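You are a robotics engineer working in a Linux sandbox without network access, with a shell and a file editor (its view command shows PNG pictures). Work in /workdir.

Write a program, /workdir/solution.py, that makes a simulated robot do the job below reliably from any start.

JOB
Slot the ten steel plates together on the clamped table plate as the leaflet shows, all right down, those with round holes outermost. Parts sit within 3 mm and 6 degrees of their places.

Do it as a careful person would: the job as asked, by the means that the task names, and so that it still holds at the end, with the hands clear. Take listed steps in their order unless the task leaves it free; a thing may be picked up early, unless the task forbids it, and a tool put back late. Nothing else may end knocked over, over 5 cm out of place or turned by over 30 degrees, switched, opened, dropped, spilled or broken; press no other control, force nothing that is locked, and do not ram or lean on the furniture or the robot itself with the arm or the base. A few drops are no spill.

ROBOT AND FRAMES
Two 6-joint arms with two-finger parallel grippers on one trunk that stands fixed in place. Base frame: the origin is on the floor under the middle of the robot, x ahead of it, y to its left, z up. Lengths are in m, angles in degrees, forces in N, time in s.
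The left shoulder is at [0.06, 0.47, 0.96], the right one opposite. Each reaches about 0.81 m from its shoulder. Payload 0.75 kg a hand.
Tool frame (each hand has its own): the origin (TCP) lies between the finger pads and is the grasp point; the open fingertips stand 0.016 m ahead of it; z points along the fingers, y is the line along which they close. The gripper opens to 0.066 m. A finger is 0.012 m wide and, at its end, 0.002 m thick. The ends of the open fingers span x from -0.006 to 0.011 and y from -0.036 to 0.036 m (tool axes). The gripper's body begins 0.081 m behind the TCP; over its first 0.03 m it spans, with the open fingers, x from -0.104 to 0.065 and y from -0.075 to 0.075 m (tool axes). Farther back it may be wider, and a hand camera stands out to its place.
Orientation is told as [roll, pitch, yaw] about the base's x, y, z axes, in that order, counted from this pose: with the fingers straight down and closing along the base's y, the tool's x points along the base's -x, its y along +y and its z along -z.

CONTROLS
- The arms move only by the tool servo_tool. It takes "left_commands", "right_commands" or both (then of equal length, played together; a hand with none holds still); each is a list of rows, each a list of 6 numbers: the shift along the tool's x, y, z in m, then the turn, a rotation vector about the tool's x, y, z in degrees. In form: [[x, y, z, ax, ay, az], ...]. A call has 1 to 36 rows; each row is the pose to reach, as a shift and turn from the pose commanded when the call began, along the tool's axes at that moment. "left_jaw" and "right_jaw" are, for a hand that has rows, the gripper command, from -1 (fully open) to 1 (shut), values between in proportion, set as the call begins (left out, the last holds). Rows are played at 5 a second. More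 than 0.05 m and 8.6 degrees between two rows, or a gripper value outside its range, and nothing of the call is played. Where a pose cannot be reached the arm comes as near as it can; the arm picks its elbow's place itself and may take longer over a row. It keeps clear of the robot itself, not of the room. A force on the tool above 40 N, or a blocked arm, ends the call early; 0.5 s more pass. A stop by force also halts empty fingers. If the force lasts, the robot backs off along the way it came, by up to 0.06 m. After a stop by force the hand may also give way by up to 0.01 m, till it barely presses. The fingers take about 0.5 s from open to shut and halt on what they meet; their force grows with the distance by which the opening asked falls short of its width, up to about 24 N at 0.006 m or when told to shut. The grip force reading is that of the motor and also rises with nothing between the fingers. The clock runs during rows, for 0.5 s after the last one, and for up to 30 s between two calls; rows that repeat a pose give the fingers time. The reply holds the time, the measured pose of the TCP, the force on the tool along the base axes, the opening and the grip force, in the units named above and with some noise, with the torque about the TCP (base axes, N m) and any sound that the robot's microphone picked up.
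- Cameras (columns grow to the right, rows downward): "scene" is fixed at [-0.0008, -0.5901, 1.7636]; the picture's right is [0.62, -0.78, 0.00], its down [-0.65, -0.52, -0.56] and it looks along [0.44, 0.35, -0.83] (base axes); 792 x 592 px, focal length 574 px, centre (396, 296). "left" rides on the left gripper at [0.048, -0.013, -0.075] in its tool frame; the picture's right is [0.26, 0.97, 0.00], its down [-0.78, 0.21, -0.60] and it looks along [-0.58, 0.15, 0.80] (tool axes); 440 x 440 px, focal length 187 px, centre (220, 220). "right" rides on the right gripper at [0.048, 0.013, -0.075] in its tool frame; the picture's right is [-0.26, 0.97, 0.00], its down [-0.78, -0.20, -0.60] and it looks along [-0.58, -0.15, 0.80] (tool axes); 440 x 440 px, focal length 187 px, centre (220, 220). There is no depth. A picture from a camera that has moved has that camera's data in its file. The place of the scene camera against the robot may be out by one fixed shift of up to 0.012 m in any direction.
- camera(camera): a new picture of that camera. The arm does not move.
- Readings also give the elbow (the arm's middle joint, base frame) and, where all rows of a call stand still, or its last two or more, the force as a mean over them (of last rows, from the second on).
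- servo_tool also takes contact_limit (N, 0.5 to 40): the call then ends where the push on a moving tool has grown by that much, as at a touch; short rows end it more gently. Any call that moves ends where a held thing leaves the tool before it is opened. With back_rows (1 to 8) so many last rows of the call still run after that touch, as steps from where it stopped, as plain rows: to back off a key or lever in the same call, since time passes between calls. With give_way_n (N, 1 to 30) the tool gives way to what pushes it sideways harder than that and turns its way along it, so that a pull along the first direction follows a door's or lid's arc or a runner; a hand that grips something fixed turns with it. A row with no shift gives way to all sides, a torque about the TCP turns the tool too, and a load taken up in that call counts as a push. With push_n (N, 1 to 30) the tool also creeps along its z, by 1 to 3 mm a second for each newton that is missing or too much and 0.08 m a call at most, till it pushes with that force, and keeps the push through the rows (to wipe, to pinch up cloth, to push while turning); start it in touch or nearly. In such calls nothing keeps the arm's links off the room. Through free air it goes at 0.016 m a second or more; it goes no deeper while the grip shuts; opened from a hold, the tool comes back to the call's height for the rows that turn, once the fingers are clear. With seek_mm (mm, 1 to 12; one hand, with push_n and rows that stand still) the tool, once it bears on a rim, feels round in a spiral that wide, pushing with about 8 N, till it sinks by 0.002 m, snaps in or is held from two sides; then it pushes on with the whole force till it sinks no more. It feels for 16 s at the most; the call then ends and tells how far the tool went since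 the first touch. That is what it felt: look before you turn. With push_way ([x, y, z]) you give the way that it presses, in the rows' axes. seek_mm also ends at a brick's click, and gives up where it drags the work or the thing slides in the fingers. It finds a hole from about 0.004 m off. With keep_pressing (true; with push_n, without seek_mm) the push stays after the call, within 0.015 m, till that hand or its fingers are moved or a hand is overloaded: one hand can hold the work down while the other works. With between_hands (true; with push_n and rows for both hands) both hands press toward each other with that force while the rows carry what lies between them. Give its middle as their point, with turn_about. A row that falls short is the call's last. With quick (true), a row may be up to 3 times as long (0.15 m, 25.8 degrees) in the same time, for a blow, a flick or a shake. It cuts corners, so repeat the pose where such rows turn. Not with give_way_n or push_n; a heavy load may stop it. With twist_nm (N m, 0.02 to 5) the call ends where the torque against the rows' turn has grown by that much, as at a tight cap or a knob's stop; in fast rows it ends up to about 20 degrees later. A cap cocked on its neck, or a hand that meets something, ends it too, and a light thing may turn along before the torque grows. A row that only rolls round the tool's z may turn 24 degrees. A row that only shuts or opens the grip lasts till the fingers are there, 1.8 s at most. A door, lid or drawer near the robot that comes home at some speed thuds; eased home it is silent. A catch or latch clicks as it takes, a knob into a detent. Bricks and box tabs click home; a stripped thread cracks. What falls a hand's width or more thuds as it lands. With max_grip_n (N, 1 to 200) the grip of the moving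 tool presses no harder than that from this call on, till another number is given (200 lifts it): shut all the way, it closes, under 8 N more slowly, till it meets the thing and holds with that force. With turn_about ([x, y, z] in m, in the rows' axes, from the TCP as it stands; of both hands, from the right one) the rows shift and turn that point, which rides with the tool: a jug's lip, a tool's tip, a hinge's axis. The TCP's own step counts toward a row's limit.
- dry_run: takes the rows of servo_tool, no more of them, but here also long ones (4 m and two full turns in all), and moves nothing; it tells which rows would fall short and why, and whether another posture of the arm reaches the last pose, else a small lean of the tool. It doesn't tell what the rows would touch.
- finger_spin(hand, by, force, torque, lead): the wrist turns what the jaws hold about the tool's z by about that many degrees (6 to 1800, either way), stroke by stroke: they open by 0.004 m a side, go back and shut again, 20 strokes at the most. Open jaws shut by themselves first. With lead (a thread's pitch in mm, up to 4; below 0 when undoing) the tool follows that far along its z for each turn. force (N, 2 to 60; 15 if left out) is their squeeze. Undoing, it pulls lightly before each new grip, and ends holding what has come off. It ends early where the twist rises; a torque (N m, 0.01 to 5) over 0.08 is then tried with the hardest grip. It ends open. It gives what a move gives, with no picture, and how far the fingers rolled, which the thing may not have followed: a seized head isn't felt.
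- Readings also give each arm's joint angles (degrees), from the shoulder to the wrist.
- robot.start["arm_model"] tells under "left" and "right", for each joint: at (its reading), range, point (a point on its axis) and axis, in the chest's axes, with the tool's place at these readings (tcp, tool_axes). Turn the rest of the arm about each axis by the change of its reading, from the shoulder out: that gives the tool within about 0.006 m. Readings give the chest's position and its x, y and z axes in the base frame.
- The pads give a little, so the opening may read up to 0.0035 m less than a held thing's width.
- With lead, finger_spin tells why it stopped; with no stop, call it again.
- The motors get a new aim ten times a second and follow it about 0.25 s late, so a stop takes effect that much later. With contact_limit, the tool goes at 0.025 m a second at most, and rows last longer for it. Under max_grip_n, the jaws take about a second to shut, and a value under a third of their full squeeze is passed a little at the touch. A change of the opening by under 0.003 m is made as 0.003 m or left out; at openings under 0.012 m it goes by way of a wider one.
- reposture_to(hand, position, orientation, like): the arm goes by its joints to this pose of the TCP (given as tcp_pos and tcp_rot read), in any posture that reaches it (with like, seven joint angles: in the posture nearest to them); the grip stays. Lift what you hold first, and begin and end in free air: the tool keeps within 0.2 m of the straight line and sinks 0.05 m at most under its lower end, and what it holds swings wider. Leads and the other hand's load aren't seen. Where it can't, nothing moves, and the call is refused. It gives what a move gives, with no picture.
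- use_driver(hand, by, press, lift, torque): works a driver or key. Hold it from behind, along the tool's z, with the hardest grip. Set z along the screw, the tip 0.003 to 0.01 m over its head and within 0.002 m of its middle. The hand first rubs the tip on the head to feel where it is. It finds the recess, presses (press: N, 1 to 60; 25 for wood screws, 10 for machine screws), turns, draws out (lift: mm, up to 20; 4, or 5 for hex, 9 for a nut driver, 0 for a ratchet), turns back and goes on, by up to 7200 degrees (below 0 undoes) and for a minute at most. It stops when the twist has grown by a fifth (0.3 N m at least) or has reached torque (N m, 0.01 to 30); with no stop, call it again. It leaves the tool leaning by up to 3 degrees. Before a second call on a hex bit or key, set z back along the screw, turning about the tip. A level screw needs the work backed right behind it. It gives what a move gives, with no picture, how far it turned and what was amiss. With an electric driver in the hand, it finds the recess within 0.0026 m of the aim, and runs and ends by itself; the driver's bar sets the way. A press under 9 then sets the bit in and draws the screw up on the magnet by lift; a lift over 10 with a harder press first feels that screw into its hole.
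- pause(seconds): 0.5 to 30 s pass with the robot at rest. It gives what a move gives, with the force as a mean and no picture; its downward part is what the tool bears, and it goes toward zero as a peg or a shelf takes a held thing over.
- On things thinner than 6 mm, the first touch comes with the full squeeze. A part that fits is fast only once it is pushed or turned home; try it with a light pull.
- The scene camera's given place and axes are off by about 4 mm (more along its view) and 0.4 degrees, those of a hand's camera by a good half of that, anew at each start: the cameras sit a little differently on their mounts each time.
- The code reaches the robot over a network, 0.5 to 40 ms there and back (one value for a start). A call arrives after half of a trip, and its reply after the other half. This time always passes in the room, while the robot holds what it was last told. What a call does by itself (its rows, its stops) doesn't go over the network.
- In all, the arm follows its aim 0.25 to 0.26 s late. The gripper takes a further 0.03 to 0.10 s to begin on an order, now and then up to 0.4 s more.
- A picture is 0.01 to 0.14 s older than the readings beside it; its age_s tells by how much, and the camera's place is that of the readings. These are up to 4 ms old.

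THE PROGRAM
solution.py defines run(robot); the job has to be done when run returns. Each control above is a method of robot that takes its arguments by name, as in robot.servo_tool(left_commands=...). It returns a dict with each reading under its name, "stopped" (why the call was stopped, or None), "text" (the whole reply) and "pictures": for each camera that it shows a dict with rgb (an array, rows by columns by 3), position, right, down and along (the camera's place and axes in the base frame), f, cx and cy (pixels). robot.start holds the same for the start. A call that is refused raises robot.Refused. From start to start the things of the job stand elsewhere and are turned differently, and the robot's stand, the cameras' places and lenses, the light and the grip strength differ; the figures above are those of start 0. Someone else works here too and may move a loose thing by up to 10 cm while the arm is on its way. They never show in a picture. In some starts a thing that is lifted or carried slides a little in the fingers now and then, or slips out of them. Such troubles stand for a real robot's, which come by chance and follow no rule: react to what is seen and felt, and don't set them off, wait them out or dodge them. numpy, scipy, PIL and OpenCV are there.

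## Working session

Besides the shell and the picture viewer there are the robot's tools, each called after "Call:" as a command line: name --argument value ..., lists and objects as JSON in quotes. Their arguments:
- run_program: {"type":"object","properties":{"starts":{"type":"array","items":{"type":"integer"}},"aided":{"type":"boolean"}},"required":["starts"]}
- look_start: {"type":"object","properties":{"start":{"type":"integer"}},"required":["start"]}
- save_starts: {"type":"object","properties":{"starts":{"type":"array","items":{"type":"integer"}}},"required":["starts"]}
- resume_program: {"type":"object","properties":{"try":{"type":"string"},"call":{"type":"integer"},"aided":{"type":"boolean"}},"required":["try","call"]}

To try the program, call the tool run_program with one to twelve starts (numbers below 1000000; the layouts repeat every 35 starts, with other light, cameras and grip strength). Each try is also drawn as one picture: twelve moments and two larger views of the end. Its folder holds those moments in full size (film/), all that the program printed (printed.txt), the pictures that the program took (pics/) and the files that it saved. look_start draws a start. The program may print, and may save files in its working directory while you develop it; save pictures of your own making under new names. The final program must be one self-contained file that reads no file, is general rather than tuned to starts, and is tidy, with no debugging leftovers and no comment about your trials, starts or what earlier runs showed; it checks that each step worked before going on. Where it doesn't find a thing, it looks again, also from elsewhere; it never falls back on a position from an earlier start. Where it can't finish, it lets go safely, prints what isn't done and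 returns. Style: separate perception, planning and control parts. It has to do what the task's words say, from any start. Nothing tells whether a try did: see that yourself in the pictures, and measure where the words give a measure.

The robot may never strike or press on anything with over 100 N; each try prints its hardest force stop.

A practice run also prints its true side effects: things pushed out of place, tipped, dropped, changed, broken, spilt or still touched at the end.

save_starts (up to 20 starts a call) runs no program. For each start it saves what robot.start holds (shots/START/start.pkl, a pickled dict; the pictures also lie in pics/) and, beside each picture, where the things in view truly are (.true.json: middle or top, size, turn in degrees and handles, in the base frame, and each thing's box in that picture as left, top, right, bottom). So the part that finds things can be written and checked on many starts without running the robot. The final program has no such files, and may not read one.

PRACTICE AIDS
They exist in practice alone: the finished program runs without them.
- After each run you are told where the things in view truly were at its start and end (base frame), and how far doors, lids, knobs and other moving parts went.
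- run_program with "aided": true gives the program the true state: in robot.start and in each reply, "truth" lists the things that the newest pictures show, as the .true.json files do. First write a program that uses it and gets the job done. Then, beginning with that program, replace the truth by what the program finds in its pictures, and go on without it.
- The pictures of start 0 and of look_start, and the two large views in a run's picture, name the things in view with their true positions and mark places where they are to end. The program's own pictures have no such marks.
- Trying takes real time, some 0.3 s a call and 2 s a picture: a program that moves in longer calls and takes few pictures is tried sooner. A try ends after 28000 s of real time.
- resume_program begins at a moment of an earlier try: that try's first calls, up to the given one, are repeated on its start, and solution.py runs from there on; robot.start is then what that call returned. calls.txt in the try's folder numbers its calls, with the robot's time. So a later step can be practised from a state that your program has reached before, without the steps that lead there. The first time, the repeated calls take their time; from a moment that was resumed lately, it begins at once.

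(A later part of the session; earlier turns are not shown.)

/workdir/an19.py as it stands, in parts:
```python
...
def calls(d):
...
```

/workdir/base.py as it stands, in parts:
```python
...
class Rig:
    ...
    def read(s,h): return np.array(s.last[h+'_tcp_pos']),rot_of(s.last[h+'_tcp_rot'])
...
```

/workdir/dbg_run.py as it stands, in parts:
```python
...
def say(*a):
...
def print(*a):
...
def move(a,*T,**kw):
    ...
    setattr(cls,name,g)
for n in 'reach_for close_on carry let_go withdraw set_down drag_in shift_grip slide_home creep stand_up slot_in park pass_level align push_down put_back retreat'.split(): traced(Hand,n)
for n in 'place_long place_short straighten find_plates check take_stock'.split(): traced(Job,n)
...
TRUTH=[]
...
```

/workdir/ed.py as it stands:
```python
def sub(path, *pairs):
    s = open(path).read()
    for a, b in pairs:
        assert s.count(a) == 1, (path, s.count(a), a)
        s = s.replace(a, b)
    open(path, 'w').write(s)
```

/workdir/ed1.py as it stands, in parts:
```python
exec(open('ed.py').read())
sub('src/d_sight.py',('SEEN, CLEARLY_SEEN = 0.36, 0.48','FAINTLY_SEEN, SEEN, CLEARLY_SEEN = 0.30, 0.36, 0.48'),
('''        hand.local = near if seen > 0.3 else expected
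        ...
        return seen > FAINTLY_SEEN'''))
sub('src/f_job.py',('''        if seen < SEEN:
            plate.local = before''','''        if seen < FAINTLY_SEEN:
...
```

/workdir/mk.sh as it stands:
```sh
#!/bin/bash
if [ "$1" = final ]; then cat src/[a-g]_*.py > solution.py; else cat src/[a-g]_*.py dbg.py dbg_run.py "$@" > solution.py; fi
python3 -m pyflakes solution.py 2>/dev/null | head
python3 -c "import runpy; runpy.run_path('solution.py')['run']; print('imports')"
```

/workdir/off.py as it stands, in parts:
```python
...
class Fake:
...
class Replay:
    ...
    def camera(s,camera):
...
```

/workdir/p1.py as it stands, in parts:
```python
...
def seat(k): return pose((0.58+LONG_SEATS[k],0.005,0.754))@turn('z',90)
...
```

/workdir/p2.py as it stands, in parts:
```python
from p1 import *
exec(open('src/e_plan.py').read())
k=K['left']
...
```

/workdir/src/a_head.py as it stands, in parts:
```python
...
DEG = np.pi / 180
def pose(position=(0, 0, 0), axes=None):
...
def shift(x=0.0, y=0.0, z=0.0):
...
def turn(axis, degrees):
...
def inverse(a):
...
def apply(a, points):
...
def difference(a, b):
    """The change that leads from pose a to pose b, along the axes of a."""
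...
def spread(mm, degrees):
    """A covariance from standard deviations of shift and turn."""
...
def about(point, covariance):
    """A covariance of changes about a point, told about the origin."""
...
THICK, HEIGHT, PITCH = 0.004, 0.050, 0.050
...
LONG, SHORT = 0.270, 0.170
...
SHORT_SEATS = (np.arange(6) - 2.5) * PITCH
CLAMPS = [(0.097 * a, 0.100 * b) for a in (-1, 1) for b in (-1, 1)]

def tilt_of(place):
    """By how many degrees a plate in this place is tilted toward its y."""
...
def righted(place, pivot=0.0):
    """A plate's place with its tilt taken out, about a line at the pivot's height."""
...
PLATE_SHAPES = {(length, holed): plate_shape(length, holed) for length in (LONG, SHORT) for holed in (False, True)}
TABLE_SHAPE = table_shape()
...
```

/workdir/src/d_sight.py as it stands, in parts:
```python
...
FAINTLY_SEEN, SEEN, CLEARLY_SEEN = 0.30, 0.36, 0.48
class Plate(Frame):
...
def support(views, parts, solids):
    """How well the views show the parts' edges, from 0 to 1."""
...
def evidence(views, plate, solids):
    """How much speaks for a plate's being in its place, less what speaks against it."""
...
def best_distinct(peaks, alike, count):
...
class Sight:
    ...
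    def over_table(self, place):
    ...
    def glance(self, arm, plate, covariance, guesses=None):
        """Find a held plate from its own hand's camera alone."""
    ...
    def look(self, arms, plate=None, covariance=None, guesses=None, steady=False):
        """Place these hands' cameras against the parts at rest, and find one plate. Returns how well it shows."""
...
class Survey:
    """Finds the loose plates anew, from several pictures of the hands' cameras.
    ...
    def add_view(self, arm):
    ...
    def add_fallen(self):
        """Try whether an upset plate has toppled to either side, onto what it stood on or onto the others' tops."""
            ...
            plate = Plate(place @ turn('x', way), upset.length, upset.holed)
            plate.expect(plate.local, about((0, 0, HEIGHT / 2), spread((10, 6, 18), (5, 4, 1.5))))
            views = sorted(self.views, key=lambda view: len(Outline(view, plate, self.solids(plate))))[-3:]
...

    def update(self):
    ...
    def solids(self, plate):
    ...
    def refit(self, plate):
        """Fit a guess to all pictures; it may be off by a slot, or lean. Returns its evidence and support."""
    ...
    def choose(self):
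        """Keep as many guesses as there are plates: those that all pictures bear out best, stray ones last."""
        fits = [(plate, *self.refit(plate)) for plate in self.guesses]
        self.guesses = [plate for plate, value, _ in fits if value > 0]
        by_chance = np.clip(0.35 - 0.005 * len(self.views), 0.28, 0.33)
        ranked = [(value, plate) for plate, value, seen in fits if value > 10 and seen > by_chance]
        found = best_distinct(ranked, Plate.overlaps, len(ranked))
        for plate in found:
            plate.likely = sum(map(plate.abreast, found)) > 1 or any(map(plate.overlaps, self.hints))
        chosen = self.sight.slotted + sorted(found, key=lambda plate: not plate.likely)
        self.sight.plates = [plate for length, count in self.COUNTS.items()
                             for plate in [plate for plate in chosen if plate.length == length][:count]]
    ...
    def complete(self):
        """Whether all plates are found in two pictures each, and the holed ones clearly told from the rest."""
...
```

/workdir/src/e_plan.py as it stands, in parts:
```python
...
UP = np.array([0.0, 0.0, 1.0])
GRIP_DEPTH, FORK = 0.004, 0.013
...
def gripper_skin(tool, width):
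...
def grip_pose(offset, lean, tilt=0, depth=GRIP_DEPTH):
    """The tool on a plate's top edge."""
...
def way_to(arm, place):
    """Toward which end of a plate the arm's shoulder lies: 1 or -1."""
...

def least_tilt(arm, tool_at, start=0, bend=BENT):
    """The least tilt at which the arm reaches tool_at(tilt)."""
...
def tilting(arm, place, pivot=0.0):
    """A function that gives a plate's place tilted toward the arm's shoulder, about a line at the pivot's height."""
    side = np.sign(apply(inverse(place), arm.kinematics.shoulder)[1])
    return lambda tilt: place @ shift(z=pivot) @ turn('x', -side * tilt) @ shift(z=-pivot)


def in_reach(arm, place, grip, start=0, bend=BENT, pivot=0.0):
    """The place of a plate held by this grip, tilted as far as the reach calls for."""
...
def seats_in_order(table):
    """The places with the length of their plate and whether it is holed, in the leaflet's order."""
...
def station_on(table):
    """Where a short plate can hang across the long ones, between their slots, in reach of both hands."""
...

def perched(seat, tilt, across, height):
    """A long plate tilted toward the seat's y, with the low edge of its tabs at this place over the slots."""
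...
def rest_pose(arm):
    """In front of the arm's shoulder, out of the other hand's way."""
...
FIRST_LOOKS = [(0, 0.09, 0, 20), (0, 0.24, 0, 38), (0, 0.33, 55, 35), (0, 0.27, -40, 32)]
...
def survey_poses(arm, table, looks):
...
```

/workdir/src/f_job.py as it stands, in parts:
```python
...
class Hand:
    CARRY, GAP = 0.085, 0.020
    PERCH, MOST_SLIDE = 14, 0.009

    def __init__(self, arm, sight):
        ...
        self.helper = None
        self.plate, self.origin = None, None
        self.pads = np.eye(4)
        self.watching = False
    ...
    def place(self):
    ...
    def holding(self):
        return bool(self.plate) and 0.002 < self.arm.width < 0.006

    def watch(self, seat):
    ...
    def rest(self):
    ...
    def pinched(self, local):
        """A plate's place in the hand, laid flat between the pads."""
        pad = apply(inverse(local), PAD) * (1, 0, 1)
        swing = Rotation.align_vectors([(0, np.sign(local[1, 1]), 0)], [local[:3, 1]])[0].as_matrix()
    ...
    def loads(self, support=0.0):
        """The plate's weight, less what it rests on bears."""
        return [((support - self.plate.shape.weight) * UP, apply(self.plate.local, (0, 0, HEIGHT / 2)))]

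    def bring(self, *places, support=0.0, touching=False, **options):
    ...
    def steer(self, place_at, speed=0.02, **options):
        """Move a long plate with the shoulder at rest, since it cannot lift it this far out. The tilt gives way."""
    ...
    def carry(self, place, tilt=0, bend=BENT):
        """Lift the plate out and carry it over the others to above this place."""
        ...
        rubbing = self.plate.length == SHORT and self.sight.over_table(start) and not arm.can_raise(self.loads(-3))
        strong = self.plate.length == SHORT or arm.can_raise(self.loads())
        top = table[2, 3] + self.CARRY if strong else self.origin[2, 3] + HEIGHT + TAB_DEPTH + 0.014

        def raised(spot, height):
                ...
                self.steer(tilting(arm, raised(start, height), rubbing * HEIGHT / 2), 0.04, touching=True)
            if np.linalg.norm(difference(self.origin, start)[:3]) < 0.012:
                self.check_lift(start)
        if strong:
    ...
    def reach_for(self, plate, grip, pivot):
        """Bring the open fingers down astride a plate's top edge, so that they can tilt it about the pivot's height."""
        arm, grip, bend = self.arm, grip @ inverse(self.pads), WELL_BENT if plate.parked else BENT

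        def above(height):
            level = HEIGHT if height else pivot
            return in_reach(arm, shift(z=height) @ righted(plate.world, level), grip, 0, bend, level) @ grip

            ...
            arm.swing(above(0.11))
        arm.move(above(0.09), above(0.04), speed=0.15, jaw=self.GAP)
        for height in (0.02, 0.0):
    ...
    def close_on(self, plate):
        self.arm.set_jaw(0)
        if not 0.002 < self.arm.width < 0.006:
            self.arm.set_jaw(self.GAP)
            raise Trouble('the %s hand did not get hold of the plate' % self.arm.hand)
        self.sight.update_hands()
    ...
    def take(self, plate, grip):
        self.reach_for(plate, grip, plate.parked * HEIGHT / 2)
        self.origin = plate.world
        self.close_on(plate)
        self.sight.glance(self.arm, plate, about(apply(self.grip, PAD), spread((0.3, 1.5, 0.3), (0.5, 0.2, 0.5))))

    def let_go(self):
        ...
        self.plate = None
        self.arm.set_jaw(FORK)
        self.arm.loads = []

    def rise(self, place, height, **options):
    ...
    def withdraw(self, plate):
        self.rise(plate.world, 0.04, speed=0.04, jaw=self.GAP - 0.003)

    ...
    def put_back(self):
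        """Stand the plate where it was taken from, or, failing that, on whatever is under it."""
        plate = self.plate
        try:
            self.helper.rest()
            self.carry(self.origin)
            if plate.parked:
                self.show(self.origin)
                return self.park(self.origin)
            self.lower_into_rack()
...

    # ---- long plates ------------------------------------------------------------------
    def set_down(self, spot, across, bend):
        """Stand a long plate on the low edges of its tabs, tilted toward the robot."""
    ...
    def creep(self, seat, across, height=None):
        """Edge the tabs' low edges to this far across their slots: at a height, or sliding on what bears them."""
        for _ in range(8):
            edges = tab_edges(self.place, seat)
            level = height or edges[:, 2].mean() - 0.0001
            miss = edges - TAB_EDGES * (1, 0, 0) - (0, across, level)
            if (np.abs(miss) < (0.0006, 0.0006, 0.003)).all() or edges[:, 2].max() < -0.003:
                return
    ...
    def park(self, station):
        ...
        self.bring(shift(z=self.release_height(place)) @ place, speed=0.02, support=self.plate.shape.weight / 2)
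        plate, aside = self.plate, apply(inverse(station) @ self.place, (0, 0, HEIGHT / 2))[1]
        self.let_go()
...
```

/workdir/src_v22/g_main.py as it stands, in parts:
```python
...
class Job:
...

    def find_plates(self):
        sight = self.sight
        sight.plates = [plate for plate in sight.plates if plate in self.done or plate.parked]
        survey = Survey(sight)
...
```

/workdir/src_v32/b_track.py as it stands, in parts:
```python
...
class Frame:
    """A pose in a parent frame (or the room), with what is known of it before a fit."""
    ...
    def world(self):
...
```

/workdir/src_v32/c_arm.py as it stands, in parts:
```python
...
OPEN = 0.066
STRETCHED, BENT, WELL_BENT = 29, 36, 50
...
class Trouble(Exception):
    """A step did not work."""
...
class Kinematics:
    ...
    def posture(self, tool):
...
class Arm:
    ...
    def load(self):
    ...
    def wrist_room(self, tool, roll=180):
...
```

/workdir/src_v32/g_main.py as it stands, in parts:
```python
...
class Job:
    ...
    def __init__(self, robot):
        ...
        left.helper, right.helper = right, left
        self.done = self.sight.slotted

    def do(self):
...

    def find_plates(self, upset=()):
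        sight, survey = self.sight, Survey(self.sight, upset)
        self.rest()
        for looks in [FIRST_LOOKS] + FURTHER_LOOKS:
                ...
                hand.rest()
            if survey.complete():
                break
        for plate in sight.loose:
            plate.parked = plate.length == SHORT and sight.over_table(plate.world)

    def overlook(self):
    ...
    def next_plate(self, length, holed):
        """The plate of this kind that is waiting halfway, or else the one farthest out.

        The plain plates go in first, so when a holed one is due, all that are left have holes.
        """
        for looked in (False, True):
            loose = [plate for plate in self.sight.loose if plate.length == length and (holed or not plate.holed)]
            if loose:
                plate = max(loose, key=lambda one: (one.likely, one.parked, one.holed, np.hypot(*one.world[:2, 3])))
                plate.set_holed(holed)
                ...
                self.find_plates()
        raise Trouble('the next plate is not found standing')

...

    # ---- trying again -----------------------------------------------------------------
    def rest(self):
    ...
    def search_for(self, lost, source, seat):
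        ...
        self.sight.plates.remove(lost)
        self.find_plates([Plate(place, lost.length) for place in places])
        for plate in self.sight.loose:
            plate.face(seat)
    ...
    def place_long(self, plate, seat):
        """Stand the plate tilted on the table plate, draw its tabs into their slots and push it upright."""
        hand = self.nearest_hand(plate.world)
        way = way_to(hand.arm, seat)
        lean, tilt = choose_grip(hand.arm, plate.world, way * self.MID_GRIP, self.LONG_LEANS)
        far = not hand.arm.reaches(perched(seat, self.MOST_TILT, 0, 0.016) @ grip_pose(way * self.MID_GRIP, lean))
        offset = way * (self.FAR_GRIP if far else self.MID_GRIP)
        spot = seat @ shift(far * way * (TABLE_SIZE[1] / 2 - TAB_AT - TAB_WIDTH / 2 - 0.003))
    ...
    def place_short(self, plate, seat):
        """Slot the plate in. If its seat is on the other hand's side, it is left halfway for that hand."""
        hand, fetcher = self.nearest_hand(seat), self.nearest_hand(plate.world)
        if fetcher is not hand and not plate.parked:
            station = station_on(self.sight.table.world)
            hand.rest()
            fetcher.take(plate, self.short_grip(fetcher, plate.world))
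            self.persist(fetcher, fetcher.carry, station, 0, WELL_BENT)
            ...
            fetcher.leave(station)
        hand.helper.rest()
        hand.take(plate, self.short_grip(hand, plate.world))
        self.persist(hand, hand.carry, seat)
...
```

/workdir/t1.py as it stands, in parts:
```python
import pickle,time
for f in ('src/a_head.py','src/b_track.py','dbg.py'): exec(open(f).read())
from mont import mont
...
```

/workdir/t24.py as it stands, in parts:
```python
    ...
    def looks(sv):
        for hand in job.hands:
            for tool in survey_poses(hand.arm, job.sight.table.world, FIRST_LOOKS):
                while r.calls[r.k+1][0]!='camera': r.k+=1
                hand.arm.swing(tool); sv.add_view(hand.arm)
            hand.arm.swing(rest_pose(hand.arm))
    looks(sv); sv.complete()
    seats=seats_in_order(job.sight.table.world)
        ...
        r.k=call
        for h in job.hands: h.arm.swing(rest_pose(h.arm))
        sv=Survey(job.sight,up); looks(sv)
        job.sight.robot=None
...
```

```bash
cd /workdir; python3 - <<'E'
exec(open('ed.py').read())
sub('t24.py',('''        for hand in job.hands:
            for tool in survey_poses(hand.arm, job.sight.table.world, FIRST_LOOKS):
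                while r.calls[r.k+1][0]!='camera': r.k+=1
                hand.arm.swing(tool); sv.add_view(hand.arm)
            hand.arm.swing(rest_pose(hand.arm))
''','''        for _ in range(8):
            while r.calls[r.k][0]!='camera': r.k+=1
            for h in job.hands: h.arm.reply=r.calls[r.k-1][2]
            sv.add_view(job.hands[r.calls[r.k][1]['camera']=='right'].arm)
'''),('''        for h in job.hands: h.arm.swing(rest_pose(h.arm))
''',''))
E
cat > t25.py <<'E'
import sys,glob,os
exec(open('off.py').read())
from mont import mont
ims=[]
for f in sys.argv[1:]:
    sv=pickle.load(open(f,'rb')); n=len(sv.guesses); t0=time.time()
    up=sv.update; sv.update=lambda:None
    sv.add_fallen(); new=sv.guesses[n:]
    def show(p):
        W=pose((0.58,0.005,0.754))@inverse(sv.sight.table.world)@p.world
        sys.stdout.write('  %s %s c %s yaw %.1f tilt %.1f ev %.0f sup %.2f %s\n'%(p.length,p.likely,(apply(W,(0,0,0.022))*1000).round(1),np.arctan2(W[1,0],W[0,0])/DEG,tilt_of(W),evidence(sv.views,p,sv.solids(p)),support(sv.views,[p],sv.solids(p)),np.array([support([v],[p],sv.solids(p)) for v in sv.views])))
    print(f,time.time()-t0)
    for p in new: show(p)
    up(); print('chosen',sv.complete(),time.time()-t0)
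    for p in sv.sight.loose:
        if p.length==LONG: show(p)
E
export OMP_NUM_THREADS=1; (timeout 560 python3 t24.py runs/032_start49 163:2 287:3 & timeout 500 python3 t25.py /tmp/sv/032_start44_*.pkl; wait); timeout 200 python3 t25.py /tmp/sv/032_start49_*.pkl
```

```text
runs/032_start49 163 8 7
runs/032_start49 287 8 6Traceback (most recent call last):
  File "/workdir/t25.py", line 6, in <module>
    sv=pickle.load(open(f,'rb')); n=len(sv.guesses); t0=time.time()
                                                        ^^^^
NameError: name 'time' is not defined. Did you forget to import 'time'?
Traceback (most recent call last):
  File "/workdir/t25.py", line 6, in <module>
    sv=pickle.load(open(f,'rb')); n=len(sv.guesses); t0=time.time()
                                                        ^^^^
NameError: name 'time' is not defined. Did you forget to import 'time'?
```

```bash
cd /workdir; sed -i '1s/.*/import sys,glob,os,time/' t25.py; export OMP_NUM_THREADS=1; timeout 500 python3 t25.py /tmp/sv/032_start4[49]_*.pkl
```

```text
/tmp/sv/032_start44_123.pkl 4.637352705001831
  0.27 True c [586.1 310.2 762.7] yaw 89.9 tilt 90.2 ev 286 sup 0.56 [0.57 0.48 0.57 0.55 0.1  0.   0.   0.  ]
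  0.27 True c [573.8 310.4 762.3] yaw 89.7 tilt -77.1 ev -111 sup 0.16 [0.15 0.21 0.13 0.15 0.   0.   0.   0.  ]
  0.27 True c [580.8 312.  785.8] yaw 90.2 tilt 58.9 ev 50 sup 0.28 [0.28 0.23 0.31 0.28 0.   0.   0.   0.  ]
  0.27 True c [575.  309.2 777.9] yaw 89.0 tilt -103.6 ev -99 sup 0.17 [0.17 0.08 0.19 0.22 0.   0.   0.   0.  ]
  0.27 True c [643.2   2.  756. ] yaw 90.9 tilt 88.6 ev 51 sup 0.33 [0.34 0.14 0.07 0.29 0.39 0.33 0.16 0.41]
  0.27 True c [664.8   3.1 757.1] yaw 90.9 tilt -82.4 ev -42 sup 0.22 [0.27 0.19 0.11 0.03 0.26 0.18 0.2  0.24]
  0.27 True c [635.4   4.7 800.4] yaw 90.1 tilt 86.2 ev -1 sup 0.25 [0.29 0.27 0.13 0.1  0.29 0.24 0.19 0.09]
  0.27 True c [679.    5.1 803.3] yaw 90.0 tilt -87.6 ev -82 sup 0.17 [0.13 0.03 0.15 0.3  0.21 0.03 0.15 0.18]
chosen False 17.926390647888184
  0.27 True c [553.6 310.  770.5] yaw 90.0 tilt 0.1 ev 517 sup 0.55 [0.51 0.6  0.53 0.54 0.   0.   0.   0.  ]
  0.27 False c [586.2 310.3 762.7] yaw 89.9 tilt 90.0 ev 300 sup 0.55 [0.56 0.5  0.57 0.53 0.1  0.   0.   0.  ]
/tmp/sv/032_start44_283.pkl 4.508052110671997
  0.27 True c [586.1 310.2 762.5] yaw 89.9 tilt 90.5 ev 529 sup 0.54 [0.52 0.5  0.57 0.57 0.   0.   0.   0.  ]
  0.27 True c [576.2 310.2 761.5] yaw 88.8 tilt -78.3 ev -102 sup 0.19 [0.17 0.19 0.21 0.18 0.   0.   0.   0.  ]
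  0.27 True c [586.  310.2 762.7] yaw 89.9 tilt 90.4 ev 527 sup 0.54 [0.53 0.49 0.57 0.56 0.   0.   0.   0.  ]
  0.27 True c [622.8 303.1 778.8] yaw 89.1 tilt -86.1 ev -144 sup 0.16 [0.18 0.06 0.17 0.2  0.24 0.   0.   0.  ]
  0.27 True c [636.5   7.8 756.3] yaw 89.3 tilt 89.2 ev 35 sup 0.41 [0.52 0.37 0.32 0.42 0.41 0.13 0.16 0.14]
  0.27 True c [672.4   5.1 759.6] yaw 89.9 tilt -79.5 ev 110 sup 0.39 [0.46 0.11 0.21 0.34 0.48 0.19 0.27 0.44]
  0.27 True c [636.1   5.4 800.2] yaw 89.8 tilt 86.5 ev 33 sup 0.27 [0.28 0.28 0.11 0.11 0.33 0.33 0.09 0.1 ]
  0.27 True c [639.3   5.3 788.3] yaw 88.7 tilt -91.7 ev 34 sup 0.28 [0.34 0.07 0.1  0.32 0.44 0.09 0.16 0.22]
chosen False 16.261642694473267
  0.27 False c [586.  310.2 762.7] yaw 89.9 tilt 90.9 ev 587 sup 0.58 [0.56 0.56 0.6  0.57 0.   0.   0.   0.  ]
/tmp/sv/032_start49_163.pkl 4.121502876281738
  0.27 True c [630.4 312.8 763. ] yaw 90.3 tilt 90.0 ev 257 sup 0.38 [0.39 0.34 0.4  0.39 0.   0.   0.   0.36]
  0.27 True c [624.4 312.9 763. ] yaw 90.4 tilt -90.1 ev 714 sup 0.62 [0.64 0.55 0.64 0.63 0.   0.   0.   0.61]
  0.27 True c [583.2 309.6 802. ] yaw 90.5 tilt 90.6 ev -57 sup 0.23 [0.21 0.25 0.19 0.22 0.   0.   0.   0.24]
  0.27 True c [624.2 312.9 763.3] yaw 90.4 tilt -90.2 ev 703 sup 0.62 [0.64 0.54 0.64 0.63 0.   0.   0.   0.6 ]
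  0.27 True c [644.3   8.1 754.4] yaw 90.0 tilt 89.1 ev 57 sup 0.36 [0.39 0.36 0.27 0.66 0.16 0.28 0.27 0.2 ]
  0.27 True c [675.9   3.4 761.1] yaw 89.2 tilt -95.3 ev -57 sup 0.20 [0.15 0.33 0.16 0.19 0.25 0.1  0.09 0.  ]
  0.27 True c [634.6   4.8 802.4] yaw 89.9 tilt 88.7 ev 20 sup 0.27 [0.3  0.33 0.11 0.13 0.31 0.1  0.11 0.  ]
  0.27 True c [645.7   8.3 792.1] yaw 84.6 tilt -89.4 ev -84 sup 0.18 [0.15 0.2  0.13 0.22 0.2  0.09 0.11 0.  ]
chosen False 13.967905521392822
  0.27 True c [553.6 310.1 770.5] yaw 90.1 tilt -0.0 ev 958 sup 0.69 [0.65 0.69 0.66 0.68 0.   0.   0.   0.71]
  0.27 True c [645.3   8.  753. ] yaw 89.9 tilt 89.5 ev 80 sup 0.45 [0.53 0.4  0.31 0.64 0.32 0.31 0.31 0.24]
/tmp/sv/032_start49_287.pkl 4.093156576156616
  0.27 True c [625.9 313.  764.2] yaw 90.5 tilt 101.7 ev 12 sup 0.26 [0.26 0.2  0.28 0.28 0.   0.   0.   0.25]
  0.27 True c [623.5 313.1 763.4] yaw 90.2 tilt -90.2 ev 720 sup 0.62 [0.62 0.59 0.64 0.62 0.   0.   0.   0.62]
  0.27 True c [627.  313.1 766.1] yaw 91.2 tilt 90.8 ev 203 sup 0.35 [0.36 0.36 0.33 0.36 0.   0.   0.   0.32]
  0.27 True c [623.3 313.1 763.7] yaw 90.3 tilt -90.4 ev 715 sup 0.62 [0.62 0.58 0.65 0.62 0.   0.   0.   0.61]
  0.27 True c [638.8   3.4 752. ] yaw 89.5 tilt 89.7 ev 15 sup 0.31 [0.5  0.12 0.36 0.22 0.34 0.13 0.01 0.23]
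  0.27 True c [668.4   4.8 761.8] yaw 90.0 tilt -88.3 ev 39 sup 0.32 [0.4  0.15 0.28 0.27 0.18 0.23 0.37 0.  ]
  0.27 True c [635.5   5.  801. ] yaw 90.0 tilt 87.6 ev 47 sup 0.29 [0.31 0.38 0.13 0.13 0.37 0.13 0.13 0.  ]
  0.27 True c [674.4   3.8 806.2] yaw 89.8 tilt -92.3 ev 59 sup 0.31 [0.38 0.4  0.21 0.43 0.24 0.15 0.28 0.  ]
chosen False 11.261682033538818
  0.27 False c [623.8 313.2 763.3] yaw 90.1 tilt -89.9 ev 745 sup 0.64 [0.64 0.59 0.67 0.63 0.   0.   0.   0.63]
```

```bash
cd /workdir; cat > t26.py <<'E'
exec(open('off.py').read())
job=Job(Fake(0)); L,R=[h.arm for h in job.hands]
table=pose((0.58,0.005,0.754))
def lag(arm,tool,w):
    q=arm.kinematics.posture(tool); return arm.lags(q,[(-w*UP,(0,0,0.006))])[1,1]/DEG
def q(arm,tool): return np.degrees(arm.kinematics.posture(tool)).round(0)
print(L.kinematics.links, L.kinematics.wrist, {k:round(s.weight,2) for k,s in PLATE_SHAPES.items()})
for arm,length,yaw,cs in ((L,LONG,90,[(0.48,0.31),(0.586,0.31),(0.625,0.31),(0.64,0.31),(0.68,0.31),(0.53,0.005)]),(R,SHORT,0,[(0.58,-0.16),(0.58,-0.3),(0.58,-0.44),(0.58,0.0)])):
    w=PLATE_SHAPES[length,False].weight
    for c in cs:
        up=pose((*c,0.762))@turn('z',yaw)@shift(z=-HEIGHT/2)
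        for lean in (-20,-1,1,20):
            g=grip_pose(0,lean,depth=HEIGHT/2-0.006)
            try: P=in_reach(arm,up,g,0,BENT,HEIGHT/2)
            except Trouble: print(c,lean,'no'); continue
            s='%s lean %d tilt %.0f q %s lag %.2f room %.0f'%(c,lean,tilt_of(P),q(arm,P@g),lag(arm,P@g,w),arm.wrist_room(P@g))
            if c in cs[1:3]:
              for way in (-90,90):
                lying=up@shift(z=HEIGHT/2)@turn('x',way)@shift(z=-HEIGHT/2)
                T=table@shift(-0.07,0,0.14)@turn('z',yaw)
                grip=inverse(lying)@P@g
                T=min((T,T@turn('z',180)),key=lambda T:np.linalg.norm(apply(T@grip,arm.kinematics.wrist)-arm.kinematics.shoulder))
                s+=' | %s %.0f'%(q(arm,T@grip),arm.wrist_room(T@grip))
            print(s)
E
python3 t26.py
```

```text
[0.31 0.3 ] [-0.   0.  -0.2] {(0.27, False): np.float64(4.04), (0.27, True): np.float64(3.71), (0.17, False): np.float64(2.47), (0.17, True): np.float64(2.27)}
(0.48, 0.31) lean -20 tilt -0 q [ 29.  42.  87. -20.  62. -51.] lag 3.09 room 49
(0.48, 0.31) lean -1 tilt -0 q [ 21.  36.  95.  -1.  49. -68.] lag 3.03 room 36
(0.48, 0.31) lean 1 tilt -0 q [ 20.  36.  96.   1.  48. 109.] lag 3.02 room 35
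(0.48, 0.31) lean 20 tilt -0 q [ 12.  35. 101.  29.  43.  81.] lag 2.94 room 30
(0.586, 0.31) lean -20 tilt -0 q [ 23.  61.  49. -19.  79. -62.] lag 3.73 room 39 | [  57.   46.   88. -133.   55. -122.] 34 | [ 64.  71.  35. -92.  85.  16.] 33
(0.586, 0.31) lean -1 tilt -0 q [ 17.  54.  60.  -1.  66. -72.] lag 3.68 room 52 | [  62.   53.   72. -108.   67. -141.] 31 | [  62.   55.   69. -105.   68.   37.] 50
(0.586, 0.31) lean 1 tilt -0 q [ 17.  53.  61.   1.  65. 106.] lag 3.67 room 52 | [  62.   55.   69. -105.   68.   37.] 50 | [  62.   53.   72. -108.   67. -141.] 31
(0.586, 0.31) lean 20 tilt -0 q [10. 51. 68. 23. 60. 88.] lag 3.61 room 47 | [ 64.  71.  35. -92.  85.  16.] 33 | [  57.   46.   88. -133.   55. -122.] 34
(0.625, 0.31) lean -20 tilt 6 q [ 23.  67.  37. -21.  80. -62.] lag 3.91 room 38 | [  57.   43.   89. -127.   49. -125.] 36 | [ 64.  74.  33. -97.  86.  19.] 32
(0.625, 0.31) lean -1 tilt -0 q [ 16.  64.  39.  -1.  77. -74.] lag 3.92 room 41 | [  62.   53.   72. -108.   67. -141.] 31 | [  62.   55.   69. -105.   68.   37.] 50
(0.625, 0.31) lean 1 tilt -0 q [ 15.  64.  40.   1.  76. 105.] lag 3.91 room 42 | [  62.   55.   69. -105.   68.   37.] 50 | [  62.   53.   72. -108.   67. -141.] 31
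(0.625, 0.31) lean 20 tilt -0 q [ 9. 60. 49. 21. 68. 92.] lag 3.86 room 50 | [ 64.  71.  35. -92.  85.  16.] 33 | [  57.   46.   88. -133.   55. -122.] 34
(0.64, 0.31) lean -20 tilt 10 q [ 23.  67.  37. -23.  76. -60.] lag 3.96 room 42
(0.64, 0.31) lean -1 tilt 4 q [ 16.  65.  37.  -2.  75. -73.] lag 3.98 room 43
(0.64, 0.31) lean 1 tilt 3 q [ 15.  65.  37.   0.  74. 105.] lag 3.97 room 44
(0.64, 0.31) lean 20 tilt -0 q [ 9. 65. 40. 21. 73. 93.] lag 3.95 room 45
(0.68, 0.31) lean -20 tilt 24 q [ 23.  67.  38. -31.  64. -52.] lag 4.07 room 51
(0.68, 0.31) lean -1 tilt 14 q [ 16.  66.  36.  -6.  64. -72.] lag 4.11 room 51
(0.68, 0.31) lean 1 tilt 14 q [ 15.  66.  36.  -3.  64. 106.] lag 4.11 room 51
(0.68, 0.31) lean 20 tilt 11 q [ 9. 67. 37. 20. 64. 90.] lag 4.09 room 51
(0.53, 0.005) -20 no
(0.53, 0.005) lean -1 tilt 35 q [ 53.  67.  40. -35.  56. -21.] lag 4.14 room 43
(0.53, 0.005) lean 1 tilt 30 q [ 52.  67.  38. -28.  57. 153.] lag 4.15 room 19
(0.53, 0.005) lean 20 tilt 10 q [ 42.  67.  37.  10.  56. 126.] lag 4.18 room 43
(0.58, -0.16) lean -20 tilt -0 q [  34.   54.   62.  -15.   48. -137.] lag 3.47 room 35
(0.58, -0.16) lean -1 tilt -6 q [  29.   66.   37.    5.   74. -152.] lag 3.61 room 20
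(0.58, -0.16) lean 1 tilt -10 q [28. 66. 36. 10. 74. 25.] lag 3.61 room 44
(0.58, -0.16) 20 no
(0.58, -0.3) lean -20 tilt -0 q [  21.   43.   86.  -13.   34. -150.] lag 3.11 room 21 | [ 36.  46.  88. 136.  53. 120.] 31 | [ 28.  70.  36.  92.  82. -17.] 36
(0.58, -0.3) lean -1 tilt -0 q [  18.   52.   64.   -0.   63. -162.] lag 3.30 room 10 | [ 31.  53.  72. 110.  64. 140.] 32 | [ 31.  54.  69. 108.  66. -38.] 52
(0.58, -0.3) lean 1 tilt -0 q [18. 54. 60.  0. 67. 18.] lag 3.32 room 51 | [ 31.  54.  69. 108.  66. -38.] 52 | [ 31.  53.  72. 110.  64. 140.] 32
(0.58, -0.3) 20 no
(0.58, -0.44) lean -20 tilt -0 q [   4.   38.   95.   -3.   27. -174.] lag 2.95 room -2 | [ 36.  46.  88. 136.  53. 120.] 31 | [ 28.  70.  36.  92.  82. -17.] 36
(0.58, -0.44) lean -1 tilt -0 q [   3.   47.   74.   -0.   58. -177.] lag 3.15 room -5 | [ 31.  53.  72. 110.  64. 140.] 32 | [ 31.  54.  69. 108.  66. -38.] 52
(0.58, -0.44) lean 1 tilt -0 q [ 3. 48. 71.  0. 62.  3.] lag 3.17 room 49 | [ 31.  54.  69. 108.  66. -38.] 52 | [ 31.  53.  72. 110.  64. 140.] 32
(0.58, -0.44) lean 20 tilt -0 q [ 3. 66. 38.  1. 96.  3.] lag 3.37 room 22 | [ 28.  70.  36.  92.  82. -17.] 36 | [ 36.  46.  88. 136.  53. 120.] 31
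(0.58, 0.0) lean -20 tilt -30 q [  40.   67.   40.   13.   39. -143.] lag 3.85 room 26
(0.58, 0.0) -1 no
(0.58, 0.0) 1 no
(0.58, 0.0) 20 no
```

```bash
cd /workdir; cat > t27.py <<'E'
exec(open('off.py').read())
for length,offs,leans in ((LONG,(0.02,0.03),(26,32)),(SHORT,(0.046,),(22,42))):
  for ob in offs:
    for lean in leans:
      out=[]
      for oa in (0,-0.006,-0.01):
        for la in (1,-1):
          for way in (90,-90):
            B=gripper_skin(grip_pose(ob,lean),0.02)
            A=gripper_skin(shift(z=HEIGHT/2)@turn('x',way)@shift(z=-HEIGHT/2)@grip_pose(oa,la,depth=HEIGHT/2-0.006),0.066)
            A2=gripper_skin(shift(z=HEIGHT/2)@turn('x',way)@shift(z=-HEIGHT/2)@grip_pose(oa,la,depth=HEIGHT/2-0.006),0.05)
          out.append(cKDTree(np.vstack([A,A2])).query(B)[0].min()*1000)
      print(length,ob,lean,np.array(out))
E
python3 t27.py
```

```text
0.27 0.02 26 [0.33 0.32 0.41 0.16 2.27 2.23]
0.27 0.02 32 [0.13 0.34 0.68 0.42 3.64 3.31]
0.27 0.03 26 [ 2.27  2.23  7.86  7.78 11.73 11.59]
0.27 0.03 32 [ 3.64  3.31  9.04  8.92 12.74 12.68]
0.17 0.046 22 [15.43 15.68 20.93 21.24 24.52 24.99]
0.17 0.046 42 [18.8  18.6  24.32 24.11 28.05 27.7 ]
```

```bash
cd /workdir; python3 - <<'E'
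exec(open('ed.py').read())
sub('src/a_head.py',
('''CLAMPS = [''','''MIDDLE = (0, 0, HEIGHT / 2)
CLAMPS = ['''))
sub('src/d_sight.py',
('about((0, 0, HEIGHT / 2), spread((10','about(MIDDLE, spread((10'),
('''        fits = [(plate, *self.refit(plate)) for plate in self.guesses]
        self.guesses = [plate for plate, value, _ in fits if value > 0]
        by_chance = np.clip(0.35 - 0.005 * len(self.views), 0.28, 0.33)
        ranked = [(value, plate) for plate, value, seen in fits if value > 10 and seen > by_chance]
        found = best_distinct(ranked, Plate.overlaps, len(ranked))
        for plate in found:
            plate.likely = sum(map(plate.abreast, found)) > 1 or any(map(plate.overlaps, self.hints))
        chosen = self.sight.slotted + sorted(found, key=lambda plate: not plate.likely)
''','''        fits = {plate: self.refit(plate) for plate in self.guesses}
        self.guesses = [plate for plate, (value, _) in fits.items() if value > 0]
        by_chance = np.clip(0.35 - 0.005 * len(self.views), 0.28, 0.33)
        ranked = [(value, plate) for plate, (value, seen) in fits.items()
                  if value > (90 if plate.fallen else 10) and seen > by_chance + 0.1 * plate.fallen]
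        found = best_distinct(ranked, Plate.overlaps, len(ranked))
        for plate in found:
            plate.likely = plate.fallen or sum(map(plate.abreast, found)) > 1 or any(map(plate.overlaps, self.hints))
        strays = [plate for plate in found if not plate.likely and fits[plate][1] > SEEN]
        chosen = self.sight.slotted + [plate for plate in found if plate.likely] + strays
'''))
sub('src/e_plan.py',
('''def least_tilt(''','''def side_to(arm, place):
    """On which face's side of a plate, stood upright, the arm's shoulder lies: 1 or -1."""
    return np.sign(apply(inverse(righted(place)), arm.kinematics.shoulder)[1])


def least_tilt('''),
('''    side = np.sign(apply(inverse(place), arm.kinematics.shoulder)[1])
    return lambda tilt''','''    side = side_to(arm, place)
    return lambda tilt'''),
('''    side = np.sign(apply(inverse(place), arm.kinematics.shoulder)[1])
    return max([(np.sign(offset) * lean, side * tilt) for tilt in (0, 3, 5) for lean in leans], key=room)
''','''    return max([(np.sign(offset) * lean, side_to(arm, place) * tilt) for tilt in (0, 3, 5) for lean in leans], key=room)


def edge_grip(arm, place, offset):
    """The tool astride the long edges of a plate that lies flat, in the frame of that plate stood upright."""
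    grips = [grip_pose(offset, lean, depth=HEIGHT / 2 - 0.006) for lean in (1, -1)]
    return min(grips, key=lambda grip: abs(arm.kinematics.posture(righted(place, HEIGHT / 2) @ grip)[5]))
'''),
('''def perched(''','''def offer_place(table, seat):
    """Where one hand holds a plate up for the other: over the table plate's near side, parallel to its seat."""
    return pose(apply(table, (-0.07, 0, 0.14)), seat[:3, :3])


def aloft(arm, place):
    """A plate that lies as in this place, but high in front of the arm, where it can be turned any way."""
    return pose(arm.kinematics.shoulder + (0.41, -0.25 * arm.side, 0.03), place[:3, :3]) @ shift(z=-HEIGHT / 2)


def perched('''))
sub('src/f_job.py',
('''    CARRY, GAP = 0.085, 0.020
''','''    CARRY, PLAY = 0.085, 0.016
'''),
('''        self.plate, self.origin = None, None
''','''        self.plate, self.origin, self.span = None, None, THICK
'''),
('''        return bool(self.plate) and 0.002 < self.arm.width < 0.006
''','''        return bool(self.plate) and self.filled

    @property
    def filled(self):
        """Whether the fingers stand as far apart as the plate's faces, or the edges of a fallen one."""
        return self.span / 2 < self.arm.width < self.span + 0.002
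'''),
('''        """A plate's place in the hand, laid flat between the pads."""
''','''        """A plate's place in the hand, midway between the pads and flat against them."""
        if self.span == HEIGHT:
            return self.pads @ shift(y=-apply(local, MIDDLE)[1]) @ local
'''),
('apply(self.plate.local, (0, 0, HEIGHT / 2)))]','apply(self.plate.local, MIDDLE))]'),
('apply(inverse(station) @ self.place, (0, 0, HEIGHT / 2))[1]','apply(inverse(station) @ self.place, MIDDLE)[1]'),
('''        strong = self.plate.length == SHORT or arm.can_raise(self.loads())
''','''        strong = self.plate.length == SHORT or arm.can_raise(self.loads()) or start[2, 3] > table[2, 3] + 0.11
'''),
('''            if np.linalg.norm(difference(self.origin, start)[:3]) < 0.012:
''','''            if self.span == THICK and np.linalg.norm(difference(self.origin, start)[:3]) < 0.012:
'''),
('''        """Bring the open fingers down astride a plate's top edge, so that they can tilt it about the pivot's height."""
        arm, grip, bend = self.arm, grip @ inverse(self.pads), WELL_BENT if plate.parked else BENT

        def above(height):
            level = HEIGHT if height else pivot
''','''        """Bring the open fingers down astride a plate, so that they can tilt it about the pivot's height."""
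        arm, grip, bend = self.arm, grip @ inverse(self.pads), WELL_BENT if plate.parked else BENT
        self.span = HEIGHT if plate.fallen else THICK

        def above(height):
            level = HEIGHT if height and not plate.fallen else pivot
'''),
('speed=0.15, jaw=self.GAP)','speed=0.15, jaw=self.span + self.PLAY)'),
('''        if not 0.002 < self.arm.width < 0.006:
            self.arm.set_jaw(self.GAP)
''','''        if not self.filled:
            self.arm.set_jaw(self.span + self.PLAY)
'''),
('''        self.reach_for(plate, grip, plate.parked * HEIGHT / 2)
        self.origin = plate.world
        self.close_on(plate)
''','''        self.reach_for(plate, grip, (plate.parked or plate.fallen) * HEIGHT / 2)
        self.origin = plate.world
        self.close_on(plate)
        if self.helper.plate is plate:
            self.take_over()
'''),
('''        self.arm.set_jaw(FORK)
        self.arm.loads = []
''','''        self.arm.set_jaw(FORK - THICK + self.span)
        self.arm.loads = []
'''),
('jaw=self.GAP - 0.003)','jaw=self.span + self.PLAY - 0.003)'),
('''        self.arm.set_jaw(self.GAP)
        upright''','''        self.arm.set_jaw(THICK + self.PLAY)
        upright'''),
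('''        """Stand the plate where it was taken from, or, failing that, on whatever is under it."""
        plate = self.plate
        try:
            self.helper.rest()
            self.carry(self.origin)
''','''        """Put the plate where it was taken from, or, failing that, on whatever is under it."""
        plate = self.plate
        try:
            self.helper.rest()
            if self.span == HEIGHT:
                return self.lay_back()
            self.carry(self.origin)
'''),
('''    # ---- long plates ------------------------------------------------------------------
''','''    # ---- fallen plates ----------------------------------------------------------------
    def pick_up(self, plate, place):
        """Take a fallen plate by its edges, for holding up in this place, and draw it in until it can be raised."""
        if plate.world[2, 1] * side_to(self.arm, place) < 0:
            plate.local = plate.local @ turn('z', 180)
        self.take(plate, edge_grip(self.arm, plate.world, -0.009 * way_to(self.helper.arm, place)))
        self.carry(self.origin)
        inward = righted(self.origin)[:3, 1] * side_to(self.arm, self.origin)
        for distance in np.arange(0.03, 0.13, 0.03):
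            if not self.arm.can_raise(self.loads(-0.5)):
                self.steer(tilting(self.arm, pose(inward * distance + UP * 0.07) @ self.origin), 0.08, touching=True)

    def turn_over(self, place):
        """Raise a plate that is held by its edges, swing it round to lie as in this place, and bring it over that."""
        self.bring(aloft(self.arm, self.place), speed=0.12)
        self.arm.swing(aloft(self.arm, place) @ self.grip)
        self.bring(in_reach(self.arm, shift(z=0.07) @ place, self.grip), speed=0.12)

    def offer(self, place):
        """Hold the plate upright in this place, as the other hand's camera shows it."""
        self.helper.rest()
        self.sight.glance(self.arm, self.plate, about(MIDDLE, spread((2, 3, 1), (4, 2, 6))))
        self.turn_over(place)
        self.bring(place)
        self.helper.watch(place)
        for mm, degrees in ((8, 4), (3, 1.5)):
            if self.sight.look([self.helper.arm], self.plate, about(MIDDLE, spread(mm, degrees))) < SEEN:
                raise Trouble('the plate is not seen in the %s hand' % self.arm.hand)
            self.bring(place, speed=0.04)
        self.sight.look([self.helper.arm], self.plate, about(MIDDLE, spread(1.5, 0.7)))
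        self.helper.rest()

    def take_over(self):
        """Take up the weight of the plate that both hands hold, and draw the other hand away."""
        giver = self.helper.arm
        self.origin, self.helper.plate = self.plate.seat, None
        try:
            self.bring(self.place, touching=True)
        finally:
            giver.move(giver.tool, loads=[], free=False, jaw=OPEN)
            giver.move(giver.tool @ shift(z=-0.07))
            self.helper.rest()

    def lay_back(self):
        plate = self.plate
        if not plate.fallen:
            self.turn_over(self.origin)
        self.bring(*[in_reach(self.arm, shift(z=height) @ self.origin, self.grip) for height in (0.07, 0.02)])
        self.bring(in_reach(self.arm, self.origin, self.grip), speed=0.03, support=plate.shape.weight)
        self.let_go()
        self.withdraw(plate)

    # ---- long plates ------------------------------------------------------------------
'''))
sub('src/g_main.py',
('''        self.done = self.sight.slotted
''','''        self.done, self.upset = self.sight.slotted, []
'''),
('''    def find_plates(self, upset=()):
        sight, survey = self.sight, Survey(self.sight, upset)
''','''    def find_plates(self):
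        sight, survey = self.sight, Survey(self.sight, self.upset)
'''),
('''            if survey.complete():
                break
        for plate in sight.loose:
            plate.parked = plate.length == SHORT and sight.over_table(plate.world)
''','''            if self.upset and not survey.complete():
                survey.add_fallen()
            if survey.complete():
                break
        for plate in sight.loose:
            plate.parked = plate.length == SHORT and sight.over_table(plate.world) and not plate.fallen
'''),
('''        """The plate of this kind that is waiting halfway, or else the one farthest out.
''','''        """The plate of this kind that is waiting halfway, or else the one farthest out; a fallen one last.
'''),
('''        for looked in (False, True):
''','''        def rank(plate):
            return plate.likely, not plate.fallen, plate.parked, plate.holed, np.hypot(*plate.world[:2, 3])

        for looked in (False, True):
'''),
('max(loose, key=lambda one: (one.likely, one.parked, one.holed, np.hypot(*one.world[:2, 3])))','max(loose, key=rank)'),
("raise Trouble('the next plate is not found standing')","raise Trouble('the next plate is not found')"),
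('''    # ---- trying again -----''','''    def taker(self, plate, seat):
        """The hand that is to take a plate by its top edge. A fallen plate is held up for it by the other hand."""
        hand = self.nearest_hand(plate.world)
        hand.helper.rest()
        if not plate.fallen:
            return hand
        plate.seat, place = seat, offer_place(self.sight.table.world, seat)
        hand.pick_up(plate, place)
        self.persist(hand, hand.offer, place)
        return hand.helper

    # ---- trying again -----'''),
('''        self.find_plates([Plate(place, lost.length) for place in places])
''','''        self.upset = [Plate(place, lost.length, lost.holed) for place in places]
        self.find_plates()
'''),
('''        hand = self.nearest_hand(plate.world)
        way = way_to(hand.arm, seat)
''','''        hand = self.taker(plate, seat)
        way = way_to(hand.arm, seat)
'''),
('(self.FAR_GRIP if far else self.MID_GRIP)','(self.FAR_GRIP if far or hand.helper.plate else self.MID_GRIP)'),
('''        hand, fetcher = self.nearest_hand(seat), self.nearest_hand(plate.world)
        if fetcher is not hand and not plate.parked:
            station = station_on(self.sight.table.world)
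            hand.rest()
''','''        hand = self.nearest_hand(seat)
        fetcher = hand if plate.parked else self.taker(plate, seat)
        if fetcher is not hand:
            station = station_on(self.sight.table.world)
'''),
('''        hand.helper.rest()
        hand.take(plate, self.short_grip''','''        if plate.parked:
            hand.helper.rest()
        hand.take(plate, self.short_grip'''))
sub('dbg_run.py',("put_back retreat'","put_back retreat pick_up turn_over offer take_over lay_back'"))
E
grep -n "GAP" src/*.py; awk 'length>120{print FILENAME": "FNR}' src/*.py; ./mk.sh; sed -n 100,125p runs/032_start49/calls.txt | cut -c1-150
```

```text
imports
100 256.8 s camera
101 261.1 s reposture_to
102 263.1 s servo_tool
103 266.9 s servo_tool
104 266.9 s camera
105 270.2 s servo_tool
106 270.2 s camera
107 273.2 s servo_tool
108 275.0 s servo_tool
109 275.0 s camera
110 277.8 s servo_tool
111 279.5 s servo_tool
112 282.3 s servo_tool
113 284.2 s reposture_to
114 285.9 s servo_tool
115 287.2 s reposture_to
116 288.5 s reposture_to
117 288.5 s camera
118 288.6 s camera
119 293.2 s reposture_to
120 294.5 s reposture_to
121 296.2 s reposture_to
122 296.3 s camera
123 303.3 s reposture_to
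124 303.3 s camera
125 312.5 s reposture_to
```

```bash
cd /workdir; python3 - <<'E'
import pickle
s=pickle.load(open('shots/0/start.pkl','rb'))
open('inj_resume.py','w').write('ARM_MODEL=%r\n'%s['arm_model']+'''
_init=Job.__init__
def init(j,robot):
    robot.start=dict(robot.start); say('start keys',list(robot.start)); robot.start.setdefault('arm_model',ARM_MODEL)
    pics={}
    for c in ('left','right','scene'): pics.update(robot.camera(camera=c)['pictures'])
    robot.start['pictures']=pics; _init(j,robot)
Job.__init__=init
STOP=[10]
def do(j):
    s=j.sight; s.table=Frame(pose((0.58,0.005,0.754)),shape=TABLE_SHAPE); seats=seats_in_order(s.table.world)
    things=[t for t in TRUTH if 'centre' in t and ('long' in t['name'] or 'short' in t['name'])]; say([(t['name'],t['centre'],t['tilt']) for t in things])
    for seat,length,holed in seats:
        if any(np.linalg.norm(apply(seat,MIDDLE)-t['centre'])<0.006 for t in things):
            p=Plate(seat,length,holed); p.seat=seat; s.plates.append(p); j.done.append(p)
    for t in things:
        if t['tilt']>45:
            L='long' in t['name']; j.upset=[Plate(pose((*t['centre'][:2],0.748))@turn('z',90*L)@shift(y=0.02),LONG if L else SHORT,'holed' in t['name'])]
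    j.find_plates(); n=len(j.done)
    for seat,length,holed in seats[n:n+STOP[0]]: j.fill(seat,length,holed)
    j.rest()
Job.do=do
''')
open('inj3.py','w').write('STOP[0]=1\n')
E
./mk.sh inj_resume.py inj3.py; sed -n 283,290p runs/032_start49/calls.txt
```

```text
imports
283 1054.8 s servo_tool
284 1054.8 s camera
285 1054.9 s camera
286 1059.2 s reposture_to
287 1061.1 s servo_tool
288 1063.1 s reposture_to
289 1065.1 s servo_tool
290 1066.8 s reposture_to
```

Call:
resume_program --try "032_start49" --call 289 --aided true

```text
start 49: the program ran to its end; ended at 1268 s after 97 calls; force stops 0; side effects: none; picture: runs/033_start49/film.png
truly, at the start (base frame, m): long holed plate middle [0.606, 0.31, 0.77], turned -90.0 degrees; long plain rib middle [0.502, 0.31, 0.77], turned -90.0 degrees; long plain rib middle [0.658, 0.31, 0.77], turned -90.0 degrees; long holed plate middle [0.554, 0.31, 0.77], turned -90.0 degrees; short holed plate middle [0.58, -0.277, 0.773], turned 0.0 degrees; short plain rib middle [0.58, -0.185, 0.773], turned 0.0 degrees; short plain rib middle [0.58, -0.231, 0.773], turned 0.0 degrees; short plain rib middle [0.58, -0.323, 0.773], turned 0.0 degrees; short plain rib middle [0.58, -0.415, 0.773], turned 0.0 degrees; short holed plate middle [0.58, -0.369, 0.773], turned 0.0 degrees
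truly, at the end (base frame, m): long holed plate middle [0.505, 0.005, 0.776], turned -90.0 degrees; long plain rib middle [0.555, 0.005, 0.776], turned -90.0 degrees; long plain rib middle [0.605, 0.005, 0.776], turned -90.0 degrees; long holed plate middle [0.655, 0.005, 0.776], turned -90.0 degrees; short holed plate middle [0.58, -0.277, 0.773], turned 0.0 degrees; short plain rib middle [0.58, -0.185, 0.773], turned 0.0 degrees; short plain rib middle [0.58, -0.231, 0.773], turned 0.0 degrees; short plain rib middle [0.58, -0.323, 0.773], turned 0.0 degrees; short plain rib middle [0.58, -0.415, 0.773], turned 0.0 degrees; short holed plate middle [0.58, -0.369, 0.773], turned 0.0 degrees; green tray middle [0.6, -0.625, 0.757], turned -90.0 degrees
Not done: 6 plates are not slotted in, and 0 are not right down.
```

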